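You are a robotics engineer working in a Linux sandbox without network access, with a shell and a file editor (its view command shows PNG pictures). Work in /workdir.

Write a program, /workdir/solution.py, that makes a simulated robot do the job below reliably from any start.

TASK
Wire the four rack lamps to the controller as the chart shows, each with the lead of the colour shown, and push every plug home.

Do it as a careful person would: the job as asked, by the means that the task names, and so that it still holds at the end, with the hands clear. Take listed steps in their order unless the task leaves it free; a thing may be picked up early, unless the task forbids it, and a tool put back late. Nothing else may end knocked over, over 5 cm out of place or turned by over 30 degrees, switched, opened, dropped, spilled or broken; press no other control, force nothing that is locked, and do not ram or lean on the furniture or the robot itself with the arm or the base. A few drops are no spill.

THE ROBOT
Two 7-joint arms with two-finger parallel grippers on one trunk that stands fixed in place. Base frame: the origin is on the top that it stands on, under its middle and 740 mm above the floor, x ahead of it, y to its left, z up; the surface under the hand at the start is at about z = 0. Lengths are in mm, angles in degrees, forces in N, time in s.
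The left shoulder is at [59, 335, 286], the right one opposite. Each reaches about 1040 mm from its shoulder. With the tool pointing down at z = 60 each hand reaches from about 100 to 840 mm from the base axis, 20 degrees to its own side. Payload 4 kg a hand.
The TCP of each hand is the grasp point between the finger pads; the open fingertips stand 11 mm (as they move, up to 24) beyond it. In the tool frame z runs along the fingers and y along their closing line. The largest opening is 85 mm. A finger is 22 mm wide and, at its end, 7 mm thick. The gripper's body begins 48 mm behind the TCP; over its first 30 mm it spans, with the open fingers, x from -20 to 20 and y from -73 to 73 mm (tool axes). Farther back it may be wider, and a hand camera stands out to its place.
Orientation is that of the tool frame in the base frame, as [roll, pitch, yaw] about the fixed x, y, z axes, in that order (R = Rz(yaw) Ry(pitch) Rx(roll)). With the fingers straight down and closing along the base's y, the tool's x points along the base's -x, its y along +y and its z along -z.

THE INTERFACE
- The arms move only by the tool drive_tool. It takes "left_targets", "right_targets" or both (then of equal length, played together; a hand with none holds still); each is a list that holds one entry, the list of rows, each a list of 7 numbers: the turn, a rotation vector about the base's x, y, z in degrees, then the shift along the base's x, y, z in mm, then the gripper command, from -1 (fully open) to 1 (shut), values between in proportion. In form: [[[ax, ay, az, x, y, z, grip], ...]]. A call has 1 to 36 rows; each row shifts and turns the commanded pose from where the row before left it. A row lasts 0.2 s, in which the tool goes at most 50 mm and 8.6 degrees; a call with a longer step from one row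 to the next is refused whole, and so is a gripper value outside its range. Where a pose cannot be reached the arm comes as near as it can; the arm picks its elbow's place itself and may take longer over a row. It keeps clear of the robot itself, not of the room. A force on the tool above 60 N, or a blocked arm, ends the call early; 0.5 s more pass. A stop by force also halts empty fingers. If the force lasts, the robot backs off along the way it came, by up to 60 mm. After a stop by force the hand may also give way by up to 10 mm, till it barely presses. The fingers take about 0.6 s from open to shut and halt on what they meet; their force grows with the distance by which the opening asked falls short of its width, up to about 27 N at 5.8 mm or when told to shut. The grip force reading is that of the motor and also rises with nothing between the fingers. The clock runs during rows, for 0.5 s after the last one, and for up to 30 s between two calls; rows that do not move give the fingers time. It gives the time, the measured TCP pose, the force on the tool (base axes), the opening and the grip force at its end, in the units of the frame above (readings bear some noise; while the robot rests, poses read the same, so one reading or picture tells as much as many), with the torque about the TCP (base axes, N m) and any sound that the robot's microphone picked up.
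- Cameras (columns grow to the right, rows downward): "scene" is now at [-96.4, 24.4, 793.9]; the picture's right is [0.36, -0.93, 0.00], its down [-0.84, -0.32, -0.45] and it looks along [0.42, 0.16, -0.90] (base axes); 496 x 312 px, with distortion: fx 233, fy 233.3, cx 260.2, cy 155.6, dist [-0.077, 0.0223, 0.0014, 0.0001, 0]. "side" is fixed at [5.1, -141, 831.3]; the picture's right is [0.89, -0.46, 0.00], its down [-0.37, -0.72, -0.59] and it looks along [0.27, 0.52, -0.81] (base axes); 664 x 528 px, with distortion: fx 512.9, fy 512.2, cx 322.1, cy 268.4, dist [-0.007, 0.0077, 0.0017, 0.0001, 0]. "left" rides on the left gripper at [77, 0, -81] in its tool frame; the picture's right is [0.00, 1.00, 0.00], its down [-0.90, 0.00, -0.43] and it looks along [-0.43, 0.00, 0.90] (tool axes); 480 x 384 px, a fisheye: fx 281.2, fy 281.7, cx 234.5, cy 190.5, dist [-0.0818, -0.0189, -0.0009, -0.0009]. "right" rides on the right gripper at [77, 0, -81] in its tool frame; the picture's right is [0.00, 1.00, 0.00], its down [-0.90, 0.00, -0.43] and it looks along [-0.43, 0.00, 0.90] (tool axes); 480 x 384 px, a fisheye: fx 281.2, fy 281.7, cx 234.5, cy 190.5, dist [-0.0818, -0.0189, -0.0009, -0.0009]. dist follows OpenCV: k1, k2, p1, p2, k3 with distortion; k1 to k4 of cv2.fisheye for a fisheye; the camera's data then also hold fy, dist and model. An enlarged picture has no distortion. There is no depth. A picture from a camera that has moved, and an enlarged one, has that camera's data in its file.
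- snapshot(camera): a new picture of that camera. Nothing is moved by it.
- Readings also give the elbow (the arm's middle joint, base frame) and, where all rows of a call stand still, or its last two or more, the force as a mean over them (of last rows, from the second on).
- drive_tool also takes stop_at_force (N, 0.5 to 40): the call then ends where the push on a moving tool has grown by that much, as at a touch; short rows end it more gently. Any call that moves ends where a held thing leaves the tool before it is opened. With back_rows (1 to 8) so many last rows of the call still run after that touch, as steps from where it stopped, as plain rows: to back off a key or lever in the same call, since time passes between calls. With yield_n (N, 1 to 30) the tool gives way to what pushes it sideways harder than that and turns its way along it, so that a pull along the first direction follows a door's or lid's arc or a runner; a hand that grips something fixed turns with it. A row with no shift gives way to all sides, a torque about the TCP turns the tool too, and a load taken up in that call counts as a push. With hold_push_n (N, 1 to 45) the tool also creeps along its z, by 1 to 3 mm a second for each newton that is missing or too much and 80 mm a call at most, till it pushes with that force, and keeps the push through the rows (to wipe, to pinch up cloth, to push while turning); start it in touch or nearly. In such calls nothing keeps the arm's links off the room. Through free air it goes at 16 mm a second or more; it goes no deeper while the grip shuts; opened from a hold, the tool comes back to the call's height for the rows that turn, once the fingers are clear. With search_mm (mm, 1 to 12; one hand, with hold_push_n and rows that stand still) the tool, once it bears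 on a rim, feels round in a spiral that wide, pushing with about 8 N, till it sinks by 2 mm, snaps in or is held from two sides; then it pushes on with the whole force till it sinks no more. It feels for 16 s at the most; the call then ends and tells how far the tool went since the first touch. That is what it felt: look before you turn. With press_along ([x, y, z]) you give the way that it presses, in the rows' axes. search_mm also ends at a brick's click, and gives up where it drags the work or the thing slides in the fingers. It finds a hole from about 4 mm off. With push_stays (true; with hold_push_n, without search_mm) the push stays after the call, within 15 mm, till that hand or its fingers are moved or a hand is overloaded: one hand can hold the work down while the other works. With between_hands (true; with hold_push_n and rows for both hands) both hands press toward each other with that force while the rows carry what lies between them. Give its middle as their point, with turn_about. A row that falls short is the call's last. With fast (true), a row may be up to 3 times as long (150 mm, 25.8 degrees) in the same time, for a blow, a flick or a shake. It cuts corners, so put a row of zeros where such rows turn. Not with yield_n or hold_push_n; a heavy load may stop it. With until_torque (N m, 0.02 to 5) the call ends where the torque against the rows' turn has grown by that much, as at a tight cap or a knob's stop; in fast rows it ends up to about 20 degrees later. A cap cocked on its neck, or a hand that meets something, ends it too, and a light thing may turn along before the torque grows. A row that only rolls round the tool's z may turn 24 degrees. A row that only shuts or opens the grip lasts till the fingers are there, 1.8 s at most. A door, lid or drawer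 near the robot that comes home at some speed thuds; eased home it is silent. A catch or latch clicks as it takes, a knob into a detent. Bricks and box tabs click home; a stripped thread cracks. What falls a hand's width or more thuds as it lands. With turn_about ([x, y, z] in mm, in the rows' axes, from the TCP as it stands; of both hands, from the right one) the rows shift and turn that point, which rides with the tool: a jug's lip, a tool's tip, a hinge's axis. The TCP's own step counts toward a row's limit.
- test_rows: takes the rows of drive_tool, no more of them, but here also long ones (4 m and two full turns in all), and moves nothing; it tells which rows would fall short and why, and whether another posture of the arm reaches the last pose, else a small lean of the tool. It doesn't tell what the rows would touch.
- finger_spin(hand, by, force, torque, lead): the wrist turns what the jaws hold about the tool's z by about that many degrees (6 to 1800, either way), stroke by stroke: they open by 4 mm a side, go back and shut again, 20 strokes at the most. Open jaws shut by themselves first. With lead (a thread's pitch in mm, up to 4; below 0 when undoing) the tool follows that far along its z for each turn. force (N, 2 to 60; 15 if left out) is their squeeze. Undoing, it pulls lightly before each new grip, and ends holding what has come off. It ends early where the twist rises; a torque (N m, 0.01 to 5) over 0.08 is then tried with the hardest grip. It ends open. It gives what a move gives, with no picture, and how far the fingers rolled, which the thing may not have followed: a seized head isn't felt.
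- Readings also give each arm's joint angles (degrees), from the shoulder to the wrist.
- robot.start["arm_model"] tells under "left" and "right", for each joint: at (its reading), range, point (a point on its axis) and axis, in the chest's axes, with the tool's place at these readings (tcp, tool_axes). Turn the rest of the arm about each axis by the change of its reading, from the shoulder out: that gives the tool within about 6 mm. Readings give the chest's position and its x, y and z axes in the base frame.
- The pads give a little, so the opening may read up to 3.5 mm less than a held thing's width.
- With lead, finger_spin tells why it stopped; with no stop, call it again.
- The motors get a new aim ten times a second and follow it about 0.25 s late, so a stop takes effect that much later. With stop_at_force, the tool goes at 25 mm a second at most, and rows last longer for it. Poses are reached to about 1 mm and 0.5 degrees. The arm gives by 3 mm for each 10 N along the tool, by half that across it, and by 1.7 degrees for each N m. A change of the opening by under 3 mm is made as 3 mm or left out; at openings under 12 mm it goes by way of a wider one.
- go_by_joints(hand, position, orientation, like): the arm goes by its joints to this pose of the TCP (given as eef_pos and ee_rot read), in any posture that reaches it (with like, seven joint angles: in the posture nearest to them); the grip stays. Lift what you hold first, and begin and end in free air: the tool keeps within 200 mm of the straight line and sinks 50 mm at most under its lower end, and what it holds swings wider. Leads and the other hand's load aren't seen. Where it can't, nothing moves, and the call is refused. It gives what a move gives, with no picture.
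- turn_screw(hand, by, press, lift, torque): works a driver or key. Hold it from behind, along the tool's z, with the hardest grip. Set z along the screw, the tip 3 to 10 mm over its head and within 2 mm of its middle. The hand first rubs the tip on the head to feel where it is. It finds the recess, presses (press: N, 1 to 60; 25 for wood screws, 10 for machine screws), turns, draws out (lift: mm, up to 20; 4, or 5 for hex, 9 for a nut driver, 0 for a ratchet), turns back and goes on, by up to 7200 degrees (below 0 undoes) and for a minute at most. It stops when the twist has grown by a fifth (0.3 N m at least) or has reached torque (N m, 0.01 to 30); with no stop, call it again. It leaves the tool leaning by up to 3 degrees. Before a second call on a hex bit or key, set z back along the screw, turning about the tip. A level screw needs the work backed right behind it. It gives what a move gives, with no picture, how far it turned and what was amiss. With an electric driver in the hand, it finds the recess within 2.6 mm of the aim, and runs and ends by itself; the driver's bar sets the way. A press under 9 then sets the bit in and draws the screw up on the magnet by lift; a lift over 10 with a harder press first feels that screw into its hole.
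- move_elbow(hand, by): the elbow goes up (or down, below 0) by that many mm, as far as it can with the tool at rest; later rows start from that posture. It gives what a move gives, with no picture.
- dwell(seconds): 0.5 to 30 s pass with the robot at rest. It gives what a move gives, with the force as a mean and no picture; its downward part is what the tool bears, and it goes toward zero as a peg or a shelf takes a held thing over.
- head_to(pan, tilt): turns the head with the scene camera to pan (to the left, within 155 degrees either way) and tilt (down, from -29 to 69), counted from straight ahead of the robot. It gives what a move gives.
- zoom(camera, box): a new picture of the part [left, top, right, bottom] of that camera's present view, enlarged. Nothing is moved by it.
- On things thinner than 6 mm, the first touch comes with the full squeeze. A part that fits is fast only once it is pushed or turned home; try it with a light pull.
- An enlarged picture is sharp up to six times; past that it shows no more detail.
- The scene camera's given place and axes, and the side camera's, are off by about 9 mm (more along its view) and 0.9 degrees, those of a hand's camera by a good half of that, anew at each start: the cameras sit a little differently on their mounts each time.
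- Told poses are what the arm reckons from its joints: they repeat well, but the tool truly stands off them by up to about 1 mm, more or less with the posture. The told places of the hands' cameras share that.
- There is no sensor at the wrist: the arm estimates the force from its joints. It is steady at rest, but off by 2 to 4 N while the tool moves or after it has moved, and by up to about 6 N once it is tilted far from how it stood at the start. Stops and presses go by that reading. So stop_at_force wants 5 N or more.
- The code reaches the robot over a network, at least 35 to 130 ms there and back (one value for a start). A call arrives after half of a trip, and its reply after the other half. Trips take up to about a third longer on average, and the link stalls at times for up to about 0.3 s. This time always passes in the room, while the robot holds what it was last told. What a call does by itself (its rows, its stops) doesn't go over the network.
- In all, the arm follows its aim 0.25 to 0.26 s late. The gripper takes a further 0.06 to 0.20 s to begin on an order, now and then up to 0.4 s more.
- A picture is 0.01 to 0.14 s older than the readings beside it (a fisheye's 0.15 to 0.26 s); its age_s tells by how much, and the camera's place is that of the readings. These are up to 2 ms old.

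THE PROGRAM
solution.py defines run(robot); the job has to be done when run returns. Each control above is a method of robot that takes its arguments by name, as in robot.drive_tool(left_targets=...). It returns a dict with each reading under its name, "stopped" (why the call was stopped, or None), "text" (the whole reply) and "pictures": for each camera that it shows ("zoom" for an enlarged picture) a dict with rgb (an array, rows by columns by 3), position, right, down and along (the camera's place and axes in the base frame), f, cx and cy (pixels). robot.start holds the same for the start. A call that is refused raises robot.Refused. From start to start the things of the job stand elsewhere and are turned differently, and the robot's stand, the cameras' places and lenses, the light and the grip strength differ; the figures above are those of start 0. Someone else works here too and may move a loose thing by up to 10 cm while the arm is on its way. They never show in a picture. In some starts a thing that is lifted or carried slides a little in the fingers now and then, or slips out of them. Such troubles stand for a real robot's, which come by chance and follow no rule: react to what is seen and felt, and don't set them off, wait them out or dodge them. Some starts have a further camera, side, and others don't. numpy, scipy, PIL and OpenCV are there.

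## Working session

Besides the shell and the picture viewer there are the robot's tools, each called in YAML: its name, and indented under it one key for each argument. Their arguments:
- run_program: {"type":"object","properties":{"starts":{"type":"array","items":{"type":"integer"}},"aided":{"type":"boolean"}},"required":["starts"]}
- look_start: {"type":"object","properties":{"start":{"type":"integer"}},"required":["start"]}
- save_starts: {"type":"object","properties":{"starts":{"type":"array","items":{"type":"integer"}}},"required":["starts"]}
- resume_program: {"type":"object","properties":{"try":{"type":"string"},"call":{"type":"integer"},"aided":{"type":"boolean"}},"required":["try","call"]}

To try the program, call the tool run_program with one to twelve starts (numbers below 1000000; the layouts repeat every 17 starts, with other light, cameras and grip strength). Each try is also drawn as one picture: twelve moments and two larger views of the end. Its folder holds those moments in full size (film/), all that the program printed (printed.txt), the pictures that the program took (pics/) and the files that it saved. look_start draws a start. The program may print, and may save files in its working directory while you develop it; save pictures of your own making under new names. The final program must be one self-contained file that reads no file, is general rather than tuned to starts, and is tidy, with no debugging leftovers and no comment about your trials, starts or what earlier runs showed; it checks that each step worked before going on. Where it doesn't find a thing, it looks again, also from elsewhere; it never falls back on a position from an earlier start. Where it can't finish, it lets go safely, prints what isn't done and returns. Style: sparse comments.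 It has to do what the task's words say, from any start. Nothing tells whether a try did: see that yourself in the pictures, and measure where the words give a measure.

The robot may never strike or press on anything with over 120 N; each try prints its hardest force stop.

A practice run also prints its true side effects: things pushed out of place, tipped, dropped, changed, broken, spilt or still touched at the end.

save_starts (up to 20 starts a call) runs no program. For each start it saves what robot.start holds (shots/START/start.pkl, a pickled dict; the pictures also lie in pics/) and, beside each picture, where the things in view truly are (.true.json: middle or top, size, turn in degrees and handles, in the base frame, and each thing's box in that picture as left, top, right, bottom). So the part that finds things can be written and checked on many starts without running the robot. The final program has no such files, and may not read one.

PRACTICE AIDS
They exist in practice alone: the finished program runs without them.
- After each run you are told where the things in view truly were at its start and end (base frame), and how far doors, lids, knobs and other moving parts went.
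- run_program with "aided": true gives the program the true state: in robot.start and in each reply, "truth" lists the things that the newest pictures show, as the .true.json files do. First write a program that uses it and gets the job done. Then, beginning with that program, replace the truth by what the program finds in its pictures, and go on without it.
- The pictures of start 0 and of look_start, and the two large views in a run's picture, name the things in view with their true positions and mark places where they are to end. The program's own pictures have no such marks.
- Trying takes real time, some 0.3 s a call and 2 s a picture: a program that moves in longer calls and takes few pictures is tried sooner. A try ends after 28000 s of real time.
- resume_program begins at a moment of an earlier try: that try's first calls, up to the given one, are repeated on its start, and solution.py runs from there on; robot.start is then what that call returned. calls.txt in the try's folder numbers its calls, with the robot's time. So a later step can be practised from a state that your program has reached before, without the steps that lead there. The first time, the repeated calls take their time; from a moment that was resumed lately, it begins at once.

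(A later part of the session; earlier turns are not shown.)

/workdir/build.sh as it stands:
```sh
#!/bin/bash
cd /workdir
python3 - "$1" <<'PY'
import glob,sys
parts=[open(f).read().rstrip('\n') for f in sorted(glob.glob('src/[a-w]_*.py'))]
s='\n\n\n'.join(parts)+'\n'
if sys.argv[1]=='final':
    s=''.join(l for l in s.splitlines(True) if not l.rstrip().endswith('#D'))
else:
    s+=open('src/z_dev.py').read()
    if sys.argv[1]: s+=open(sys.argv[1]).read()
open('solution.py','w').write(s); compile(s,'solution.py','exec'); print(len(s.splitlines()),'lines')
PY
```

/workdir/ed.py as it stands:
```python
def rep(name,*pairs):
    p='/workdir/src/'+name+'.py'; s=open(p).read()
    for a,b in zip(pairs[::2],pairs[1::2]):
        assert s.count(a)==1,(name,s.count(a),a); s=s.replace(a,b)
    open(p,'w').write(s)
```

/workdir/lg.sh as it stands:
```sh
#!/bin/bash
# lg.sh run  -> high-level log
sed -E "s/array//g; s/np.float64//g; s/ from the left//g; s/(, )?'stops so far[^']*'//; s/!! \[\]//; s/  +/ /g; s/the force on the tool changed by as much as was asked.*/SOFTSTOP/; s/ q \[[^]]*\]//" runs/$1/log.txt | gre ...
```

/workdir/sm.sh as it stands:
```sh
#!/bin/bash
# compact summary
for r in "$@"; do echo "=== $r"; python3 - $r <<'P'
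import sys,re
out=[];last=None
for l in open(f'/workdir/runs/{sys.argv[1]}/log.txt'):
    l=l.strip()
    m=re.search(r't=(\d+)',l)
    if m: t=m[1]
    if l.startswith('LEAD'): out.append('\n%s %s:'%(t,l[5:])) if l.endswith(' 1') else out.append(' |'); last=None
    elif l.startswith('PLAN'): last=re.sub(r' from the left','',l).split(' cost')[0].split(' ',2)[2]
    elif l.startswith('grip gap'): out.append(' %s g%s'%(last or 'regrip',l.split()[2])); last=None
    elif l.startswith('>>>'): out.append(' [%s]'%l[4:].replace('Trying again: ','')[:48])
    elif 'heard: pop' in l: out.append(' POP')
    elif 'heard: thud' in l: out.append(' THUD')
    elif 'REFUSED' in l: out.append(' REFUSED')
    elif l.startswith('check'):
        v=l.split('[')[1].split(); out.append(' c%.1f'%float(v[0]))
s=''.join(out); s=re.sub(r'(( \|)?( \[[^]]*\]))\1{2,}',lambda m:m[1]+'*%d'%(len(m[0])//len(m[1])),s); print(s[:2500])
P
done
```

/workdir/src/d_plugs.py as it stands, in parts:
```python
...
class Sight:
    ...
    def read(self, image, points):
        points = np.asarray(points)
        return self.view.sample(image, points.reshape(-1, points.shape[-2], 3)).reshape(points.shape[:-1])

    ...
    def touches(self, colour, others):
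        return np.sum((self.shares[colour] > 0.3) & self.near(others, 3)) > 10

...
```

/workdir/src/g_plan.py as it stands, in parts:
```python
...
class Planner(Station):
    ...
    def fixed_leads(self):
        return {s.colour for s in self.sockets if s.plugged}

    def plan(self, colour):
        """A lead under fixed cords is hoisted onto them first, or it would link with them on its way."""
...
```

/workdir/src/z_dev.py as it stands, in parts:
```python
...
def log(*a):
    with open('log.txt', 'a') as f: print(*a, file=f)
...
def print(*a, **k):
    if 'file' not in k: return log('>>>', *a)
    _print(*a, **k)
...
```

run_program:
  starts: [32,20,28,30,17,18,19,22]
  aided: false

```text
start 32: the program ran to its end; ended at 1005 s after 446 calls; force stops 0; side effects: none; picture: runs/018_start32/film.png
truly, at the start (base frame, mm): red lead middle [188.0, -237.0, 3.0]; red plug middle [232.0, -79.0, 7.0], turned -23.0 degrees; red plug middle [271.0, -96.0, 7.0], turned -23.0 degrees; yellow lead middle [305.0, 185.0, 3.0]; yellow plug middle [209.0, 51.0, 7.0], turned 152.0 degrees; yellow plug middle [246.0, 31.0, 7.0], turned 152.0 degrees; blue lead middle [366.0, -310.0, 3.0]; blue plug middle [362.0, -153.0, 7.0], turned 7.0 degrees; blue plug middle [404.0, -148.0, 7.0], turned 7.0 degrees; green lead middle [379.0, 299.0, 4.0]; green plug middle [347.0, 144.0, 7.0], turned 166.0 degrees; green plug middle [388.0, 134.0, 7.0], turned 166.0 degrees; wiring chart middle [613.0, 48.0, 133.0], turned -84.0 degrees; thumb nut middle [453.0, -424.0, 8.0], turned 0.0 degrees; steel roller middle [311.0, -465.0, 26.0], turned -90.0 degrees; thumb nut middle [443.0, -481.0, 8.0], turned 0.0 degrees
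truly, at the end (base frame, mm): red lead middle [250.0, 149.0, 17.0]; red plug middle [407.0, 210.0, 45.0], turned -90.0 degrees; red plug middle [407.0, 77.0, 45.0], turned -90.0 degrees; yellow lead middle [376.0, -73.0, 35.0]; yellow plug middle [407.0, -200.0, 45.0], turned 90.0 degrees; yellow plug middle [407.0, 29.0, 45.0], turned 90.0 degrees; blue lead middle [275.0, 164.0, 23.0]; blue plug middle [407.0, 335.0, 45.0], turned -89.0 degrees; blue plug middle [407.0, -19.0, 45.0], turned -91.0 degrees; green lead middle [282.0, -207.0, 20.0]; green plug middle [407.0, -67.0, 45.0], turned -90.0 degrees; green plug middle [407.0, -325.0, 45.0], turned -90.0 degrees; thumb nut middle [453.0, -424.0, 8.0], turned 0.0 degrees; thumb nut middle [443.0, -481.0, 8.0], turned 0.0 degrees; steel roller middle [311.0, -465.0, 26.0], turned -90.0 degrees; thumb nut middle [453.0, -538.0, 8.0], turned 0.0 degrees

start 20: the program crashed; ended at 263 s after 137 calls; force stops 0; side effects: none; picture: runs/018_start20/film.png
truly, at the start (base frame, mm): red lead middle [314.0, -222.0, 3.0]; red plug middle [213.0, -92.0, 7.0], turned 30.0 degrees; red plug middle [250.0, -71.0, 7.0], turned 30.0 degrees; yellow lead middle [231.0, 254.0, 4.0]; yellow plug middle [182.0, 100.0, 7.0], turned 168.0 degrees; yellow plug middle [222.0, 88.0, 7.0], turned 173.0 degrees; blue lead middle [225.0, -103.0, 5.0]; blue plug middle [289.0, 45.0, 7.0], turned -30.0 degrees; blue plug middle [325.0, 24.0, 7.0], turned -30.0 degrees; green lead middle [303.0, 290.0, 4.0]; green plug middle [335.0, 129.0, 7.0], turned -169.0 degrees; green plug middle [375.0, 143.0, 7.0], turned -162.0 degrees; wiring chart middle [620.0, 117.0, 133.0], turned -89.0 degrees; thumb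 nut middle [453.0, -374.0, 8.0], turned 0.0 degrees; steel roller middle [311.0, -415.0, 26.0], turned -90.0 degrees; thumb nut middle [443.0, -431.0, 8.0], turned 0.0 degrees
truly, at the end (base frame, mm): red lead middle [294.0, -195.0, 15.0]; red plug middle [284.0, -29.0, 8.0], turned -31.0 degrees; red plug middle [310.0, -38.0, 8.0], turned -36.0 degrees; yellow lead middle [229.0, 256.0, 4.0]; yellow plug middle [180.0, 103.0, 7.0], turned -179.0 degrees; yellow plug middle [240.0, 89.0, 7.0], turned -177.0 degrees; blue lead middle [272.0, 207.0, 21.0]; blue plug middle [407.0, 385.0, 45.0], turned -90.0 degrees; blue plug middle [407.0, 31.0, 45.0], turned -90.0 degrees; green lead middle [303.0, 290.0, 4.0]; green plug middle [335.0, 129.0, 7.0], turned -169.0 degrees; green plug middle [375.0, 143.0, 7.0], turned -162.0 degrees; thumb nut middle [443.0, -431.0, 8.0], turned 0.0 degrees; thumb nut middle [453.0, -374.0, 8.0], turned 0.0 degrees; thumb nut middle [453.0, -488.0, 8.0], turned 0.0 degrees; steel roller middle [311.0, -415.0, 26.0], turned -90.0 degrees
Traceback (most recent call last):
  File "solution.py", line 2066, in run
    job.wire()
    ~~~~~~~~^^
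  File "solution.py", line 1752, in wire
    self.attempt(self.work_on_next_lead)
    ~~~~~~~~~~~~^^^^^^^^^^^^^^^^^^^^^^^^
  File "solution.py", line 1762, in attempt
    step()
    ~~~~^^
  File "solution.py", line 1778, in work_on_next_lead
    plan = self.approach(colour)
  File "solution.py", line 1791, in approach
    plan = self.plan(colour)
  File "solution.py", line 1534, in plan
    planners = [self.plan_plugging, *[self.plan_hoisting] * may_hoist, self.plan_moving]
                                     ~~~~~~~~~~~~~~~~~~~~~^~~~~~~~~~~
TypeError: can't multiply sequence by non-int of type 'numpy.bool'

start 28: the program crashed; ended at 1010 s after 482 calls; force stops 0; side effects: none; picture: runs/018_start28/film.png
truly, at the start (base frame, mm): red lead middle [117.0, -107.0, 3.0]; red plug middle [182.0, 44.0, 7.0], turned -31.0 degrees; red plug middle [218.0, 23.0, 7.0], turned -31.0 degrees; yellow lead middle [233.0, 324.0, 3.0]; yellow plug middle [197.0, 164.0, 7.0], turned 175.0 degrees; yellow plug middle [238.0, 160.0, 7.0], turned 175.0 degrees; blue lead middle [383.0, -190.0, 3.0]; blue plug middle [315.0, -50.0, 7.0], turned 34.0 degrees; blue plug middle [350.0, -26.0, 7.0], turned 34.0 degrees; green lead middle [377.0, 393.0, 3.0]; green plug middle [375.0, 256.0, 7.0], turned 146.0 degrees; green plug middle [409.0, 232.0, 7.0], turned 146.0 degrees; wiring chart middle [617.0, 135.0, 133.0], turned -93.0 degrees; thumb nut middle [453.0, -324.0, 8.0], turned 0.0 degrees; steel roller middle [311.0, -365.0, 26.0], turned -90.0 degrees
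truly, at the end (base frame, mm): red lead middle [250.0, 244.0, 17.0]; red plug middle [407.0, 310.0, 45.0], turned -90.0 degrees; red plug middle [407.0, 177.0, 45.0], turned -91.0 degrees; yellow lead middle [257.0, 15.0, 19.0]; yellow plug middle [407.0, -100.0, 45.0], turned -90.0 degrees; yellow plug middle [407.0, 129.0, 45.0], turned -90.0 degrees; blue lead middle [276.0, 263.0, 22.0]; blue plug middle [407.0, 435.0, 45.0], turned -89.0 degrees; blue plug middle [407.0, 81.0, 45.0], turned -91.0 degrees; green lead middle [181.0, -213.0, 11.0]; green plug middle [149.0, -129.0, 10.0], turned -78.0 degrees; green plug middle [65.0, -111.0, 8.0], turned -85.0 degrees; thumb nut middle [453.0, -438.0, 8.0], turned 0.0 degrees; thumb nut middle [443.0, -381.0, 8.0], turned 0.0 degrees; thumb nut middle [443.0, -495.0, 8.0], turned 0.0 degrees; red roller middle [311.0, -425.0, 26.0], turned -90.0 degrees
Traceback (most recent call last):
  File "solution.py", line 2066, in run
    job.wire()
    ~~~~~~~~^^
  File "solution.py", line 1752, in wire
    self.attempt(self.work_on_next_lead)
    ~~~~~~~~~~~~^^^^^^^^^^^^^^^^^^^^^^^^
  File "solution.py", line 1762, in attempt
    step()
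    ~~~~^^
  File "solution.py", line 1778, in work_on_next_lead
    plan = self.approach(colour)
  File "solution.py", line 1791, in approach
    plan = self.plan(colour)
  File "solution.py", line 1534, in plan
    planners = [self.plan_plugging, *[self.plan_hoisting] * may_hoist, self.plan_moving]
                                     ~~~~~~~~~~~~~~~~~~~~~^~~~~~~~~~~
TypeError: can't multiply sequence by non-int of type 'numpy.bool'

start 30: the program ran to its end; ended at 1076 s after 505 calls; force stops 0; side effects: none; picture: runs/018_start30/film.png
truly, at the start (base frame, mm): red lead middle [260.0, -180.0, 4.0]; red plug middle [183.0, -35.0, 7.0], turned 20.0 degrees; red plug middle [222.0, -20.0, 7.0], turned 20.0 degrees; yellow lead middle [225.0, 215.0, 3.0]; yellow plug middle [210.0, 51.0, 7.0], turned -178.0 degrees; yellow plug middle [252.0, 53.0, 7.0], turned -178.0 degrees; blue lead middle [296.0, -262.0, 5.0]; blue plug middle [346.0, -108.0, 7.0], turned -26.0 degrees; blue plug middle [383.0, -122.0, 7.0], turned -21.0 degrees; green lead middle [392.0, 177.0, 3.0]; green plug middle [343.0, 28.0, 7.0], turned 155.0 degrees; green plug middle [381.0, 11.0, 7.0], turned 155.0 degrees; wiring chart middle [604.0, -87.0, 133.0], turned -91.0 degrees; thumb nut middle [453.0, -424.0, 8.0], turned 0.0 degrees; steel roller middle [311.0, -465.0, 26.0], turned -90.0 degrees; thumb nut middle [443.0, -481.0, 8.0], turned 0.0 degrees
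truly, at the end (base frame, mm): red lead middle [249.0, 141.0, 20.0]; red plug middle [407.0, 210.0, 45.0], turned -89.0 degrees; red plug middle [407.0, 77.0, 45.0], turned -90.0 degrees; yellow lead middle [321.0, -112.0, 27.0]; yellow plug middle [407.0, -200.0, 45.0], turned -91.0 degrees; yellow plug middle [407.0, 29.0, 45.0], turned -89.0 degrees; blue lead middle [275.0, 154.0, 22.0]; blue plug middle [407.0, 335.0, 45.0], turned -90.0 degrees; blue plug middle [407.0, -19.0, 45.0], turned -90.0 degrees; green lead middle [313.0, -148.0, 30.0]; green plug middle [407.0, -324.0, 45.0], turned -92.0 degrees; green plug middle [408.0, -67.0, 45.0], turned -90.0 degrees; thumb nut middle [453.0, -424.0, 8.0], turned 0.0 degrees; thumb nut middle [443.0, -481.0, 8.0], turned 0.0 degrees; steel roller middle [311.0, -465.0, 26.0], turned -90.0 degrees; thumb nut middle [453.0, -538.0, 8.0], turned 0.0 degrees

start 17: the program ran to its end; ended at 1007 s after 493 calls; force stops 0; side effects: none; picture: runs/018_start17/film.png
truly, at the start (base frame, mm): red lead middle [162.0, 11.0, 3.0]; red plug middle [236.0, 157.0, 7.0], turned -35.0 degrees; red plug middle [271.0, 133.0, 7.0], turned -35.0 degrees; yellow lead middle [285.0, 470.0, 3.0]; yellow plug middle [226.0, 316.0, 7.0], turned 168.0 degrees; yellow plug middle [267.0, 308.0, 7.0], turned 167.0 degrees; blue lead middle [379.0, 116.0, 3.0]; blue plug middle [328.0, 272.0, 7.0], turned 11.0 degrees; blue plug middle [369.0, 280.0, 7.0], turned 11.0 degrees; green lead middle [352.0, 582.0, 4.0]; green plug middle [305.0, 423.0, 7.0], turned 174.0 degrees; green plug middle [345.0, 420.0, 7.0], turned 176.0 degrees; thumb nut middle [453.0, -124.0, 8.0], turned 0.0 degrees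; steel roller middle [311.0, -165.0, 26.0], turned -90.0 degrees; wiring chart middle [619.0, 375.0, 133.0], turned -88.0 degrees; thumb nut middle [443.0, -181.0, 8.0], turned 0.0 degrees
truly, at the end (base frame, mm): red lead middle [251.0, 433.0, 17.0]; red plug middle [408.0, 510.0, 45.0], turned -90.0 degrees; red plug middle [408.0, 377.0, 45.0], turned -90.0 degrees; yellow lead middle [283.0, 211.0, 30.0]; yellow plug middle [408.0, 100.0, 45.0], turned -90.0 degrees; yellow plug middle [408.0, 329.0, 45.0], turned -90.0 degrees; blue lead middle [275.0, 456.0, 21.0]; blue plug middle [408.0, 635.0, 45.0], turned -90.0 degrees; blue plug middle [408.0, 281.0, 45.0], turned -90.0 degrees; green lead middle [292.0, 137.0, 24.0]; green plug middle [408.0, -25.0, 45.0], turned 90.0 degrees; green plug middle [407.0, 233.0, 45.0], turned 90.0 degrees; leaflet middle [643.0, -535.0, 133.0], turned -90.0 degrees; thumb nut middle [443.0, -295.0, 8.0], turned 0.0 degrees; steel roller middle [311.0, -285.0, 26.0], turned -90.0 degrees; thumb nut middle [453.0, -238.0, 8.0], turned 0.0 degrees

start 18: the program ran to its end; ended at 785 s after 376 calls; force stops 0; side effects: none; picture: runs/018_start18/film.png
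truly, at the start (base frame, mm): red lead middle [199.0, -299.0, 3.0]; red plug middle [244.0, -142.0, 7.0], turned -24.0 degrees; red plug middle [283.0, -159.0, 7.0], turned -24.0 degrees; yellow lead middle [320.0, 180.0, 7.0]; yellow plug middle [210.0, 61.0, 7.0], turned 146.0 degrees; yellow plug middle [245.0, 38.0, 7.0], turned 146.0 degrees; blue lead middle [392.0, -258.0, 3.0]; blue plug middle [346.0, -110.0, 7.0], turned 26.0 degrees; blue plug middle [384.0, -92.0, 7.0], turned 26.0 degrees; green lead middle [267.0, 284.0, 3.0]; green plug middle [293.0, 122.0, 7.0], turned -163.0 degrees; green plug middle [334.0, 134.0, 7.0], turned -163.0 degrees; wiring chart middle [619.0, -67.0, 133.0], turned -85.0 degrees
truly, at the end (base frame, mm): red lead middle [250.0, 146.0, 17.0]; red plug middle [407.0, 210.0, 45.0], turned -90.0 degrees; red plug middle [407.0, 77.0, 45.0], turned -91.0 degrees; yellow lead middle [337.0, -44.0, 41.0]; yellow plug middle [407.0, -199.0, 46.0], turned -94.0 degrees; yellow plug middle [407.0, 29.0, 45.0], turned -89.0 degrees; blue lead middle [276.0, 164.0, 21.0]; blue plug middle [407.0, 335.0, 45.0], turned -90.0 degrees; blue plug middle [407.0, -19.0, 45.0], turned -90.0 degrees; green lead middle [259.0, -197.0, 19.0]; green plug middle [407.0, -325.0, 45.0], turned -90.0 degrees; green plug middle [408.0, -67.0, 45.0], turned -90.0 degrees; thumb nut middle [453.0, -424.0, 8.0], turned 0.0 degrees; thumb nut middle [443.0, -481.0, 8.0], turned 0.0 degrees; steel roller middle [311.0, -465.0, 26.0], turned -90.0 degrees; thumb nut middle [453.0, -538.0, 8.0], turned 0.0 degrees

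start 19: the program ran to its end; ended at 782 s after 402 calls; force stops 0; side effects: none; picture: runs/018_start19/film.png
truly, at the start (base frame, mm): red lead middle [272.0, -235.0, 3.0]; red plug middle [202.0, -87.0, 7.0], turned 18.0 degrees; red plug middle [242.0, -74.0, 7.0], turned 18.0 degrees; yellow lead middle [313.0, 265.0, 3.0]; yellow plug middle [218.0, 131.0, 7.0], turned 152.0 degrees; yellow plug middle [255.0, 111.0, 7.0], turned 152.0 degrees; blue lead middle [368.0, -190.0, 3.0]; blue plug middle [316.0, -37.0, 7.0], turned 15.0 degrees; blue plug middle [356.0, -26.0, 7.0], turned 15.0 degrees; green lead middle [448.0, 252.0, 11.0]; green plug middle [325.0, 149.0, 7.0], turned 144.0 degrees; green plug middle [359.0, 124.0, 7.0], turned 144.0 degrees; wiring chart middle [609.0, 75.0, 133.0], turned -83.0 degrees; thumb nut middle [453.0, -424.0, 8.0], turned 0.0 degrees; steel roller middle [311.0, -465.0, 26.0], turned -90.0 degrees; thumb nut middle [443.0, -481.0, 8.0], turned 0.0 degrees
truly, at the end (base frame, mm): red lead middle [283.0, 75.0, 17.0]; red plug middle [407.0, 210.0, 45.0], turned -90.0 degrees; red plug middle [407.0, 77.0, 45.0], turned -89.0 degrees; yellow lead middle [288.0, -73.0, 26.0]; yellow plug middle [407.0, -200.0, 45.0], turned -90.0 degrees; yellow plug middle [407.0, 29.0, 45.0], turned -90.0 degrees; blue lead middle [280.0, 137.0, 17.0]; blue plug middle [407.0, 335.0, 45.0], turned -89.0 degrees; blue plug middle [407.0, -19.0, 45.0], turned -90.0 degrees; green lead middle [330.0, -123.0, 41.0]; green plug middle [407.0, -325.0, 45.0], turned -91.0 degrees; green plug middle [408.0, -67.0, 45.0], turned -90.0 degrees; thumb nut middle [453.0, -424.0, 8.0], turned 0.0 degrees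; thumb nut middle [443.0, -481.0, 8.0], turned 0.0 degrees; steel roller middle [311.0, -465.0, 26.0], turned -90.0 degrees; thumb nut middle [453.0, -538.0, 8.0], turned 0.0 degrees

start 22: the program ran to its end; ended at 1157 s after 527 calls; force stops 0; side effects: none; picture: runs/018_start22/film.png
truly, at the start (base frame, mm): red lead middle [134.0, -76.0, 3.0]; red plug middle [189.0, 79.0, 7.0], turned -27.0 degrees; red plug middle [227.0, 59.0, 7.0], turned -27.0 degrees; yellow lead middle [234.0, 313.0, 3.0]; yellow plug middle [217.0, 158.0, 7.0], turned -164.0 degrees; yellow plug middle [259.0, 146.0, 7.0], turned 176.0 degrees; blue lead middle [368.0, -208.0, 3.0]; blue plug middle [366.0, -48.0, 7.0], turned 3.0 degrees; blue plug middle [408.0, -46.0, 7.0], turned 3.0 degrees; green lead middle [256.0, 392.0, 5.0]; green plug middle [312.0, 237.0, 7.0], turned -148.0 degrees; green plug middle [349.0, 257.0, 7.0], turned -154.0 degrees; wiring chart middle [632.0, 118.0, 133.0], turned -93.0 degrees
truly, at the end (base frame, mm): red lead middle [250.0, 246.0, 17.0]; red plug middle [407.0, 310.0, 45.0], turned -90.0 degrees; red plug middle [407.0, 177.0, 45.0], turned -91.0 degrees; yellow lead middle [263.0, 24.0, 23.0]; yellow plug middle [407.0, -100.0, 45.0], turned -90.0 degrees; yellow plug middle [407.0, 129.0, 45.0], turned -90.0 degrees; blue lead middle [276.0, 264.0, 22.0]; blue plug middle [407.0, 435.0, 45.0], turned -90.0 degrees; blue plug middle [407.0, 81.0, 45.0], turned -90.0 degrees; green lead middle [326.0, -82.0, 21.0]; green plug middle [407.0, -225.0, 45.0], turned -90.0 degrees; green plug middle [407.0, 33.0, 45.0], turned -90.0 degrees; thumb nut middle [453.0, -438.0, 8.0], turned 0.0 degrees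; thumb nut middle [443.0, -381.0, 8.0], turned 0.0 degrees; thumb nut middle [443.0, -495.0, 8.0], turned 0.0 degrees; red roller middle [311.0, -425.0, 26.0], turned -90.0 degrees
```

```bash
cd /workdir && python3 - <<'E'
from ed import rep
rep('g_plan','''        if may_hoist and self.sights[0].touches(colour, self.fixed_leads()):
            planners = [self.plan_hoisting, self.plan_plugging, self.plan_moving]
        else:
            planners = [self.plan_plugging, *[self.plan_hoisting] * may_hoist, self.plan_moving]
''','''        planners = [self.plan_plugging, self.plan_moving]
        if may_hoist:
            planners.insert(0 if self.sights[0].touches(colour, self.fixed_leads()) else 1, self.plan_hoisting)
''')
E
./build.sh; ./sm.sh $(ls runs | grep '^018'); grep -c Traceback runs/018*/log.txt; grep -h "route" runs/018*/log.txt | grep -c "500.0"; df -h /workdir | tail -1
```

```text
2110 lines
=== 018_start17

105 red 1: lamp 2 left g15.2 c1.0
169 red 1: port 1 left g14.9 c1.5
226 blue 1: lamp 1 left g15.2 c1.2
291 blue 1: port 3 right g15.2 c0.6
340 yellow 1: hoist left g4.0 | lamp 3 right g15.5 c0.2
486 yellow 1: port 2 left g14.9 c0.6
543 green 1: hoist left g3.6 THUD [the lead slipped out of the fingers.] | hoist left g3.3 | lamp 4 right g15.2 c0.8
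745 green 1: [the green lead cannot be taken anywhere.] | move right g3.3 [the lead caught on something.] | port 4 right g14.9 c0.3 c-1.5 regrip g15.2 c0.6 c0.5 regrip g15.2 c0.4 c0.6 regrip g15.2 c0.4 c0.1 regrip g15.2 c0.1 c1.5 regrip g14.9 c1.2 c1.2 regrip g15.2 c1.0 c0.3 regrip g15.2 c0.4 c0.2 regrip g15.2 c0.1
=== 018_start18

74 red 1: lamp 2 left g15.6 c0.2
138 red 1: port 1 right g14.8 c1.3
190 blue 1: lamp 1 left g15.2 c1.0
258 blue 1: port 3 left g14.8 c1.2
301 yellow 1: hoist left g3.6 | lamp 3 right g14.8 c0.3
436 yellow 1: port 2 right g15.6 c1.4
498 green 1: hoist left g3.6 | move left g3.2 | lamp 4 right g15.2 c0.9
686 green 1: port 4 left g14.8 c1.0 c1.0 c0.5 c1.3 c1.1 c0.9 c0.7 c-0.1 c0.7
=== 018_start19

71 red 1: lamp 2 left g15.2 c0.7
131 red 1: port 1 right g15.2 c1.1
175 blue 1: lamp 1 left g15.2 c0.7
236 blue 1: move left g15.6 | port 3 right g15.2 c0.8
311 yellow 1: hoist left g3.2 | lamp 3 left g15.2 c0.7
458 yellow 1: port 2 left g15.6 c1.0
539 green 1: lamp 4 right g15.2 c-0.2
602 green 1: move left g3.6 | move left g15.2 | port 4 left g14.8 c1.5 c0.0 c0.4 c1.5 c0.9 c0.9 c0.9 c0.5 c0.5
=== 018_start20

86 blue 1: lamp 1 left g15.2 c0.3
151 blue 1: port 3 right g14.8 c1.3
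200 red 1: hoist right g4.1 [the lead slipped out of the fingers.] |
=== 018_start22

84 red 1: lamp 2 left g15.1 c0.6
143 red 1: port 1 right g14.8 c1.2
192 blue 1: hoist right g3.2 | lamp 1 left g15.1 c0.3
330 blue 1: port 3 right g14.8 c1.0
379 yellow 1: [the fingers met something on their way down.] | hoist left g3.6 | lamp 3 right g14.8 c0.4
534 yellow 1: port 2 right g15.5 c1.2
593 green 1: hoist left g3.6 | [the fingers met something on their way down.] | move right g3.6 | [the green lead is not where it was.] | [the green lead is not where it was.] | lamp 4 right g14.0 [the green plug lies on its side.] | [the green lead is not where it was.] | [the green lead is not where it was.] | roll right g3.2 | move right g11.5 | lamp 4 left g15.1 c1.1
1006 green 1: move left g3.2 | port 4 right g15.1 c0.8 c0.4 c0.4 c1.7 c0.9 c0.8 c1.2 c1.1 c0.5
=== 018_start28

77 red 1: lamp 2 left g14.7 c0.3
141 red 1: port 1 right g14.7 c1.4
189 blue 1: lamp 1 left g14.7 c0.8
255 blue 1: port 3 right g14.7 c1.5
299 yellow 1: hoist left g3.7 | lamp 3 right g14.7 c-0.1
427 yellow 1: port 2 right g15.2 c0.0
479 green 1: hoist left g3.9 [the lead slipped out of the fingers.] | [the green lead is not where it was.] | port 4 left g20.0 [the fingers did not close on what they should.] | lamp 4 left g20.0 [the fingers did not close on what they should.] | lamp 4 left g20.0 [the fingers did not close on what they should.] | port 4 left g14.0 [the green plug lies on its side.] | [the green lead is not where it was.] | roll right g3.2 | lamp 4 left g14.0 [the green plug lies on its side.] | port 4 right g20.5 [the fingers did not close on what they should.] | port 4 right g14.0 [the green plug lies on its side.] | roll right g3.2 | lamp 4 left g14.0 [the green plug does not go into lamp 4 from the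 ] |
=== 018_start30

77 blue 1: lamp 1 left g15.3 c-0.2
146 blue 1: port 3 left g15.6 c0.9
196 red 1: hoist left g3.6 | lamp 2 left g14.7 c0.3
320 red 1: move left g15.3 | move right g14.7 | move right g15.3 | port 1 right g14.7 c0.8
469 yellow 1: hoist right g2.7 | lamp 3 right g15.3 c-6.7
647 yellow 1: move left g3.6 | lamp 3 left g14.7 c0.6
749 yellow 1: move left g15.6 | port 2 left g15.3 c0.3
832 green 1: hoist left g2.4 | lamp 4 right g15.3 c0.6
972 green 1: port 4 left g14.7 c1.7 c0.4 c0.2 c1.4 c1.5 c0.5 c0.4 c-0.7 c-0.2
=== 018_start32

66 red 1: lamp 2 left g15.1 c0.5
124 red 1: port 1 right g14.8 c1.4
173 blue 1: hoist right g3.9 | lamp 1 left g14.8 c0.4
319 blue 1: port 3 left g15.1 c0.8
363 green 1: hoist left g3.9 | lamp 4 right g15.1 c0.5
503 green 1: port 4 left g14.8 c1.3
564 yellow 1: hoist left g3.6 | lamp 3 left g14.0 [the yellow plug lies on its side.] | port 2 right g14.0 [the yellow plug lies on its side.] | roll right g3.6 | move right g15.1 | lamp 3 left g14.8 c0.7
859 yellow 1: port 2 left g15.6 c1.3 c0.2 c0.9 c1.7 c0.5 c0.9 c1.0 c0.7 c0.7
runs/018_start17/log.txt:0
runs/018_start18/log.txt:0
runs/018_start19/log.txt:0
runs/018_start20/log.txt:0
runs/018_start22/log.txt:0
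runs/018_start28/log.txt:0
runs/018_start30/log.txt:0
runs/018_start32/log.txt:0
0
/dev/vda        252G  5.0G   77G   7% /
```

```bash
cd /workdir && for r in 018_start17 018_start20 018_start28 016_start15 016_start6; do echo == $r; grep -B5 "slipped out" runs/$r/log.txt | grep -v zoom | sed -E 's/ q \[[^]]*\]//' | cut -c1-300; done; cat t29.py
```

```text
== 018_start17
      #276 dr l t=564 [378.1, 589.7, 42.0] [-180, 0, 69] F [1.1, 0.5, -1.7] g 3.6 
      #277 dr l t=576 [349.5, 589.2, 330.4] [-180, 0, 69] F [-0.4, -1.5, -1.1] g 3.3 
      #278 dr l t=589 [315.6, 407.8, 433.7] [-180, 0, 69] F [1.0, 0.8, 0.2] g 2.3 
      #279 dr l t=601 [280.1, 123.4, 434.1] [-180, 0, 69] F [2.3, 0.8, -0.3] g 2.0 
      #280 dr l t=612 [279.1, 34.1, 335.0] [-180, 0, 69] F [0.1, -0.5, 0.4] g 0.0 !! ['heard: thud', 'stopped in row 34 (left hand): the held thing left the tool; the commanded pose is now the measured one']
>>> Trying again: the lead slipped out of the fingers.
== 018_start20
      #126 dr r t=218 [311.7, -270.1, 42.0] [180, 0, 72] F [0.8, -0.5, -0.1] g 4.1 
      #127 dr r t=230 [312.2, -269.8, 326.4] [180, 0, 72] F [1.0, 0.0, -2.5] g 3.7 
      #128 dr r t=242 [266.8, -53.9, 389.5] [180, 0, 73] F [0.0, -0.6, 0.3] g 2.2 
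      #129 dr r t=254 [286.9, -202.6, 199.5] [180, 0, 73] F [-0.4, 0.9, -0.3] g 0.0 
      #130 dr r t=256 [290.1, -228.9, 171.1] [180, 0, 73] F [-0.3, -0.7, -0.4] g 0.0 
>>> Trying again: the lead slipped out of the fingers.
== 018_start28
  grip gap 3.9 24.0 [ 0.4  0.5 -0.1]
      #253 dr l t=504 [353.0, 518.0, 42.2] [-180, 0, -8] F [1.9, -1.8, 0.3] g 3.9 
      #254 dr l t=516 [338.3, 518.3, 323.5] [-180, 0, -8] F [1.7, -1.9, -0.2] g 3.7 
      #255 dr l t=528 [318.6, 304.7, 393.0] [180, 0, -9] F [2.5, 0.2, 1.0] g 2.3 
      #256 dr l t=538 [301.7, 74.9, 393.2] [180, 0, -9] F [2.1, 0.1, 2.0] g 0.0 !! ['stopped in row 30 (left hand): the held thing left the tool; the commanded pose is now the measured one']
>>> Trying again: the lead slipped out of the fingers.
== 016_start15
      #214 dr l t=439 [373.0, 421.5, 42.9] [180, 0, 8] F [1.2, -1.0, -1.8] g 4.0 
      #215 dr l t=451 [340.3, 421.4, 323.3] [180, 0, 8] F [0.4, -0.2, -2.5] g 2.8 
      #216 dr l t=463 [311.3, 192.9, 377.7] [180, 0, 8] F [0.0, -0.1, -0.4] g 1.6 
      #217 dr l t=475 [282.2, -91.5, 378.1] [180, 0, 8] F [-0.1, -0.4, -0.2] g 0.8 
      #218 dr l t=479 [275.8, -140.7, 365.0] [180, 0, 8] F [-0.2, -0.7, -0.3] g 0.0 !! ['stopped in row 11 (left hand): the held thing left the tool; the commanded pose is now the measured one']
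>>> Trying again: the lead slipped out of the fingers.
== 016_start6
      #328 dr r t=726 [371.8, -185.7, 29.4] [173, 6, 115] F [-0.6, -0.6, 1.6] g 30.8 
      #329 dr r t=728 [372.8, -185.4, 29.7] [173, 6, 115] F [-1.2, -0.4, 1.7] g 15.6 
  grip gap 15.6 26.2 [-0.2 -0.6  1. ]
      #330 dr r t=729 [369.9, -184.3, 47.8] [173, 6, 115] F [-0.3, 0.6, -0.9] g 15.6 
      #331 dr r t=731 [357.0, -184.4, 96.6] [180, 0, 115] F [1.4, -0.6, -1.1] g 0.0 !! ['stopped in row 7 (right hand): the held thing left the tool; the commanded pose is now the measured one']
>>> Trying again: the lead slipped out of the fingers.
from t13 import *
ims=[]
for a in sys.argv[1:]:
    run,ks=a.split(':'); T,yc=tops(run)
    for k in eval('list(%s)'%ks):
        im=ortho(run,T[k][0],yc,1.5); cv2.putText(im,f'{run[4:]} {k} #{T[k][0][0]} {T[k][1]}',(5,300),0,.55,(255,255,255),1); ims.append(im)
show(ims,3 if len(ims)>8 else 2)
```

```bash
cd /workdir && ./lg.sh 018_start28 200 | tail -95 | grep -v route
```

```text
PLAN green port 4 left cost 8.4 0.0 behind 0 held [-5. 0. 20.] open 31 [331. 23. 30. -12. 2. 180.] 
 grip gap 20.0 23.9 [ 0.1 -0.1 0.6]
>>> Trying again: the fingers did not close on what they should.
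PLUGS [('g', 320, 67, 168, 0.88), ('g', 332, 24, 168, 0.88)]
LEAD green 4
PLAN green lamp 4 left cost 14.0 2.1 behind 0 held [ 0. 0. 24.] open 31 [322. 67. 30. -12. 6. 180.] 
PLAN green lamp 4 left cost 5.5 0.0 behind 0 held [-5. 0. 20.] open 31 [315. 64. 29. -10. -2. 180.] 
 grip gap 20.0 24.2 [ 0.5 0.1 -0.2]
>>> Trying again: the fingers did not close on what they should.
PLUGS [('g', 332, 24, 168, 0.88), ('g', 319, 64, 176, 0.88)]
LEAD green 5
PLAN green lamp 4 left cost 24.0 7.5 behind 0 held [-5. 0. 26.] open 24 [327. 67. 32. -5. 6. 173.] 
PLAN green lamp 4 left cost 16.0 0.2 behind 0 held [-5. 0. 20.] open 31 [317. 70. 32. -15. -6. 160.] 
PLAN green lamp 4 left cost 10.6 0.9 behind 0 held [-5. 0. 19.] open 31 [318. 69. 31. -15. -6. 159.] 
 grip gap 20.0 23.9 [-0.8 -0.2 -0. ]
>>> Trying again: the fingers did not close on what they should.
PLUGS [('g', 319, 63, 176, 0.87), ('g', 332, 24, 168, 0.87)]
LEAD green 6
PLAN green port 4 left cost 24.1 6.9 behind 0 held [-5. 0. 26.] open 24 [340. 25. 32. -13. 6. 173.] 
PLAN green port 4 left cost 18.0 2.8 behind 0 held [-5. 0. 23.] open 24 [332. 26. 33. -14. 3. 166.] 
 grip gap 14.0 23.8 [-0.6 0.1 -0. ]
>>> Trying again: the green plug lies on its side.
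PLUGS [('g', 333, 22, 168, 0.88), ('g', 318, 63, 176, 0.87)]
LEAD green 7
PLAN green roll right cost -0.4 2.0 behind 50 held [ 0. 0. 20.] open 20 [382. 22. 24. 28. 0. 180.] [ 262. -177. 34. -152. 0. 62.]
>>> Trying again: the green lead is not where it was.
PLUGS [('g', 333, 22, 168, 0.88), ('g', 319, 63, 176, 0.87)]
LEAD green 8
PLAN green roll right cost 4.0 3.4 behind 38 held [ 0. 0. 18.] open 20 [ 370. 18. 24. -172. 0. -180.] [ 294. -161. 34. -172. 0. 62.]
PLAN green roll right cost 1.0 3.4 behind 38 held [ 0. 0. 15.] open 20 [ 366. 19. 24. -162. 0. -180.] [ 262. -161. 36. -162. 0. 62.]
 grip gap 3.2 24.1 [ 0.4 -0.7 -0.2]
PLUGS [('g', 294, 57, 144, 0.92), ('g', 274, -164, -176, 0.9)]
LEAD green 9
PLAN green port 4 right cost 12.0 0.0 behind 0 held [-5. 0. 22.] open 31 [ 284. -163. 28. 4. 12. 180.] 
PLAN green lamp 4 left cost 13.5 3.2 behind 0 held [-5. 0. 25.] open 31 [ 297. 48. 30. -34. 6. -166.] 
PLAN green lamp 4 left cost 7.6 6.2 behind 0 held [-5. 0. 22.] open 31 [297. 51. 28. -37. 12. 180.] 
 grip gap 14.0 23.7 [ 0.7 -0.7 -0.4]
>>> Trying again: the green plug lies on its side.
PLUGS [('g', 293, 55, 144, 0.92), ('g', 274, -164, -176, 0.91)]
LEAD green 10
PLAN green port 4 right cost 6.0 0.0 behind 0 held [-5. 0. 22.] open 31 [ 284. -163. 28. 4. 12. 180.] 
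PLAN green port 4 right cost 1.5 0.0 behind 0 held [-5. 0. 20.] open 31 [ 280. -161. 28. 8. 12. 180.] 
 grip gap 20.5 23.8 [-0.6 0.4 0.3]
>>> Trying again: the fingers did not close on what they should.
PLUGS [('g', 293, 55, 144, 0.92), ('g', 274, -164, -176, 0.9)]
LEAD green 11
PLAN green port 4 right cost 14.8 3.2 behind 0 held [-5. 0. 25.] open 31 [ 281. -158. 30. 2. 6. 166.] 
PLAN green port 4 right cost 9.0 1.1 behind 0 held [-5. 0. 24.] open 24 [ 280. -152. 31. 1. 14. 158.] 
 grip gap 14.0 23.5 [-0.1 -0.7 0.6]
>>> Trying again: the green plug lies on its side.
PLUGS [('g', 293, 55, 144, 0.91), ('g', 276, -162, -176, 0.85)]
LEAD green 12
PLAN green roll right cost -3.7 2.0 behind 50 held [ 0. 0. 20.] open 20 [ 322. -148. 24. 40. 0. 180.] [150. -81. 34. -60. 0. -62.]
PLAN green roll right cost 2.7 2.0 behind 62 held [ 0. 0. 21.] open 20 [346. 24. 24. -20. 0. 180.] [246. 15. 33. 180. 0. -62.]
PLAN green roll right cost 2.1 2.0 behind 62 held [ 0. 0. 21.] open 20 [345. 21. 24. 164. 0. 180.] [ 246. 15. 33. -176. 0. -62.]
PLAN green roll right cost -4.6 2.0 behind 62 held [ 0. 0. 21.] open 20 [344. 21. 24. 160. 0. 180.] [246. 15. 33. 180. 0. -62.]
 grip gap 3.2 23.7 [ 0.3 -0.5 0.5]
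PLUGS [('g', 266, 41, 144, 0.9), ('g', 272, -159, 176, 0.88)]
LEAD green 13
PLAN green lamp 4 left cost 6.4 0.0 behind 0 held [-5. 0. 22.] open 31 [273. 36. 28. -36. 12. 180.] 
PLAN green lamp 4 left cost 1.3 0.0 behind 0 held [-5. 0. 20.] open 31 [268. 36. 28. -32. 10. 180.] 
 grip gap 14.0 24.2 [-1. 0.1 0. ]
 held [-1. 0.2 -1.5 0.4 -2. -0. ] 0.87 gap 14.0
 held [-1.4 -0.1 -1.8 0.3 -2.5 -0. ] 0.87 gap 14.0
 held [-1. 0.1 -2. 0.2 -3.3 -0. ] 0.89 gap 14.0
>>> Trying again: the green plug does not go into lamp 4.
PLUGS [('g', 66, -112, -176, 0.95), ('g', 152, -130, 16, 0.89)]
LEAD green 14
```

```bash
cd /workdir && cat > t40.py <<'E'
import glob,re,sys
for r in sorted(glob.glob('runs/%s_*'%sys.argv[1])):
    L=open(r+'/log.txt').read().split('\n'); plan=None
    for i,l in enumerate(L):
        if l.startswith('PLAN'): plan=l
        if l.startswith('  grip gap') and plan and ' hoist ' in plan:
            out=[]; t0=None
            for m in L[i-1:i]+L[i+1:i+12]:
                mm=re.search(r't=(\d+) \[[^,]*, [^,]*, ([^]]*)\].* g ([\d.]+)',m)
                if not mm or float(mm[3])>10: break
                t0=t0 or int(mm[1]); out.append('%2d:%s'%(int(mm[1])-t0,mm[3]))
            z=re.search(r', ([^,]*)\] \[([^]]*)\] F (\[[^]]*\])',L[i-1])
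            print(r[5:],plan.split()[1][0],plan.split()[3][0],'f',l.split()[3],'z',z[1],z[2].split(',')[:2],z[3].split(',')[2],re.search(r'behind \d+ held \[[^]]*\]',plan)[0],' '.join(out)); plan=None
E
python3 t40.py '01[68]' | sed -E "s/  +/ /g; s/'//g"
```

```text
016_start11 y l f 44.6 z 27.2 [180,  25] 0.7] behind 274 held [ 0. 0. 27.] 0:2.7 1:2.7 13:2.7 25:2.7 37:2.7 49:2.7 56:2.7
016_start11 g l f 45.0 z 24.6 [-180,  0] 1.7] behind 236 held [ 0. 0. 22.] 0:3.5 1:3.5 13:3.5 25:3.5 37:3.5 49:3.2 59:3.2 67:3.2
016_start13 r r f 27.0 z 23.8 [180,  0] 0.4] behind 267 held [ 0. 0. 22.] 0:3.6 1:3.6 13:3.6 24:3.6 31:3.6 38:3.6
016_start13 y r f 27.1 z 26.9 [-180,  25] 1.0] behind 251 held [-0. 0. 27.] 0:2.8 1:2.8 13:2.8 25:2.8 37:2.8 49:2.8 50:2.8 58:2.8
016_start13 g l f 26.8 z 27.0 [-180,  25] 3.3] behind 265 held [ 0. -0. 27.] 0:3.6 1:3.6 13:3.6 25:3.6 37:3.6 46:3.6 53:3.6
016_start14 g l f 27.7 z 26.7 [180,  15] -0.6] behind 277 held [ 0. -0. 25.] 0:3.5 1:3.5 13:3.5 25:3.5 37:3.5 49:3.5 56:3.5
016_start14 y l f 27.9 z 24.3 [180,  0] 3.8] behind 284 held [ 0. 0. 22.] 0:4.1 1:4.1 13:3.5 26:2.4 38:2.4 49:2.4 50:2.4 58:1.9
016_start15 b r f 29.6 z 26.2 [-180,  15] 1.1] behind 242 held [ 0. -0. 25.] 0:3.6 1:3.6 13:3.6 25:3.6 37:3.6 45:3.6 53:3.6
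016_start15 g l f 30.1 z 24.5 [180,  0] -0.7] behind 283 held [ 0. 0. 22.] 0:4.0 1:4.0 13:2.8 25:1.6 37:0.8 41:0.0
016_start15 y r f 29.7 z 26.0 [180,  15] 1.7] behind 273 held [ 0. -0. 25.] 0:3.2 1:3.2 13:3.2 26:3.2 38:3.2 49:3.2 51:3.2 58:3.2
016_start15 g l f 23.8 z 27.9 [171,  15] 2.9] behind 141 held [-0. 0. 26.] 0:0.0
016_start15 g r f 30.2 z 28.6 [-180,  0] 1.1] behind 173 held [ 0. 0. 22.] 0:3.2 1:3.2 13:3.2 25:3.2 33:3.2 41:3.2
016_start15 g r f 30.1 z 24.2 [180,  0] 1.0] behind 182 held [ 0. 0. 22.] 0:3.6 1:3.6 13:3.6 25:3.6 37:3.6 39:3.6 47:3.6
016_start16 b r f 42.9 z 26.8 [180,  15] -4.9] behind 283 held [ 0. 0. 25.] 0:2.9 0:2.9 13:2.3 24:2.3 36:2.0 38:1.7 45:1.7
016_start16 y l f 43.2 z 24.4 [180,  0] 0.7] behind 289 held [ 0. 0. 22.] 0:3.5 1:3.5 13:3.5 25:3.5 37:3.5 48:3.5 55:3.5
016_start16 g l f 42.8 z 26.7 [180,  15] 1.7] behind 267 held [ 0. 0. 25.] 0:3.2 1:3.2 13:3.2 25:3.2 37:3.5 48:3.5 50:3.5 57:3.5
016_start3 r r f 31.9 z 26.2 [-180,  15] 2.4] behind 276 held [ 0. 0. 25.] 0:3.6 1:3.6 13:3.2 25:3.2 37:3.2 38:3.2 45:3.2
016_start3 y l f 31.4 z 26.3 [-180,  15] 1.2] behind 285 held [ 0. 0. 25.] 0:3.6 1:3.6 13:3.2 25:3.2 37:3.2 48:3.2 55:3.6
016_start3 g l f 30.9 z 25.9 [-180,  15] 0.4] behind 285 held [ 0. -0. 25.] 0:3.2 2:3.2 13:3.2 25:3.2 37:3.2 49:3.2 55:3.2 62:3.2
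016_start6 r l f 25.4 z 27.5 [180,  15] 0.1] behind 288 held [ 0. 0. 25.] 0:3.2 1:3.2 14:3.2 26:3.2 38:3.2 48:3.2 55:3.2
016_start6 g l f 26.0 z 24.9 [-180,  0] -0.1] behind 289 held [ 0. 0. 22.] 0:4.0 0:4.0 12:4.0 24:4.0 37:4.0 49:4.0 60:4.0 67:3.6
016_start7 y l f 26.8 z 26.4 [-180,  15] 3.6] behind 275 held [ 0. 0. 25.] 0:3.6 1:3.6 13:3.6 25:3.6 37:3.6 49:3.6 53:3.6 61:3.6
016_start7 g l f 27.2 z 26.2 [180,  15] 1.0] behind 297 held [ 0. 0. 25.] 0:3.6 1:3.6 13:3.2 25:3.2 37:3.2 46:3.2 53:3.2
016_start9 r l f 40.7 z 24.0 [180,  0] 3.4] behind 284 held [ 0. 0. 22.] 0:3.9 1:3.9 13:3.6 23:3.6 32:3.1 39:3.1
016_start9 g r f 40.7 z 27.3 [-171,  15] -0.6] behind 200 held [ 0. 0. 26.] 0:2.0 1:2.0 13:2.0 25:2.0 37:2.0 49:2.0 52:2.0 59:2.0
016_start9 y l f 40.9 z 24.4 [-180,  0] 5.6] behind 241 held [ 0. 0. 22.] 0:3.6 1:3.6 13:3.1 25:2.8 37:2.8 49:2.5 52:2.5 59:2.5
018_start17 y l f 33.5 z 24.2 [180,  0] 0.7] behind 218 held [ 0. 0. 22.] 0:4.0 1:4.0 13:4.0 25:4.0 38:4.0 50:4.0 53:4.0 60:4.0
018_start17 g l f 34.0 z 24.1 [-180,  0] 2.2] behind 173 held [ 0. 0. 22.] 0:3.6 1:3.6 13:3.3 26:2.3 38:2.0 49:0.0
018_start17 g l f 33.3 z 27.2 [180,  25] 0.5] behind 170 held [-0. 0. 27.] 0:3.3 1:3.3 13:3.3 25:3.3 37:3.3 39:3.3 47:3.3
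018_start18 y l f 29.4 z 24.7 [-180,  0] 1.5] behind 222 held [ 0. 0. 22.] 0:3.6 1:3.6 13:3.6 26:3.6 38:3.6 49:3.6 56:3.6
018_start18 g l f 29.6 z 26.5 [180,  15] 1.9] behind 273 held [-0. 0. 25.] 0:3.6 1:3.6 13:3.2 25:3.6 37:3.6 49:3.6 54:3.6 61:3.6
018_start19 y l f 35.8 z 26.0 [171,  0] 1.4] behind 280 held [-0. 0. 24.] 0:3.2 1:3.2 13:3.2 25:3.2 37:3.2 49:3.2 51:3.2 58:3.2
018_start20 r r f 34.4 z 24.4 [180,  0] 1.2] behind 271 held [ 0. 0. 22.] 0:4.1 1:4.1 13:3.7 25:2.2 37:0.0 39:0.0
018_start22 b r f 25.8 z 26.3 [180,  15] 0.8] behind 248 held [-0. -0. 25.] 0:3.2 1:3.2 13:3.2 25:3.2 38:3.2 45:3.2 52:3.2
018_start22 y l f 25.3 z 26.7 [-180,  15] 2.1] behind 282 held [ 0. -0. 25.] 0:3.6 1:3.6 13:3.6 25:3.2 37:3.2 49:3.2 50:3.2 58:3.2
018_start22 g l f 26.0 z 26.9 [180,  15] 3.5] behind 261 held [ 0. 0. 25.] 0:3.6 1:3.6 13:3.6 25:3.2 38:3.2 50:3.2 59:3.2 66:3.2
018_start28 y l f 24.5 z 25.9 [180,  15] 1.4] behind 286 held [-0. 0. 25.] 0:3.7 1:3.7 13:3.7 25:3.7 37:3.7 48:3.7 55:3.7
018_start28 g l f 24.0 z 24.1 [-180,  0] 1.5] behind 267 held [ 0. 0. 22.] 0:3.9 1:3.9 13:3.7 25:2.3 35:0.0
018_start30 r l f 34.9 z 24.2 [-180,  0] 0.4] behind 288 held [ 0. 0. 22.] 0:3.6 1:3.6 13:3.6 25:3.6 37:3.6 44:3.6
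018_start30 y r f 35.1 z 26.8 [180,  25] -1.0] behind 272 held [ 0. 0. 27.] 0:2.7 1:2.7 13:2.7 25:2.7 37:2.7 48:2.7 56:2.7
018_start30 g l f 34.7 z 25.8 [-171,  0] 1.1] behind 261 held [ 0. 0. 24.] 0:2.4 1:2.4 13:0.9 25:0.9 37:0.9 43:0.9 50:0.9
018_start32 b r f 37.9 z 24.6 [180,  0] 4.0] behind 227 held [ 0. 0. 22.] 0:3.9 1:3.6 13:3.6 25:3.6 37:3.6 46:3.6 53:3.6
018_start32 g l f 37.7 z 24.1 [180,  0] 1.8] behind 278 held [ 0. 0. 22.] 0:3.9 1:3.9 13:3.9 25:3.6 38:3.6 49:3.6 53:3.6 60:3.6
018_start32 y l f 37.7 z 24.0 [-180,  0] 2.0] behind 274 held [ 0. 0. 22.] 0:3.6 1:3.6 13:3.9 25:3.6 37:3.6 46:3.6 53:3.6
```

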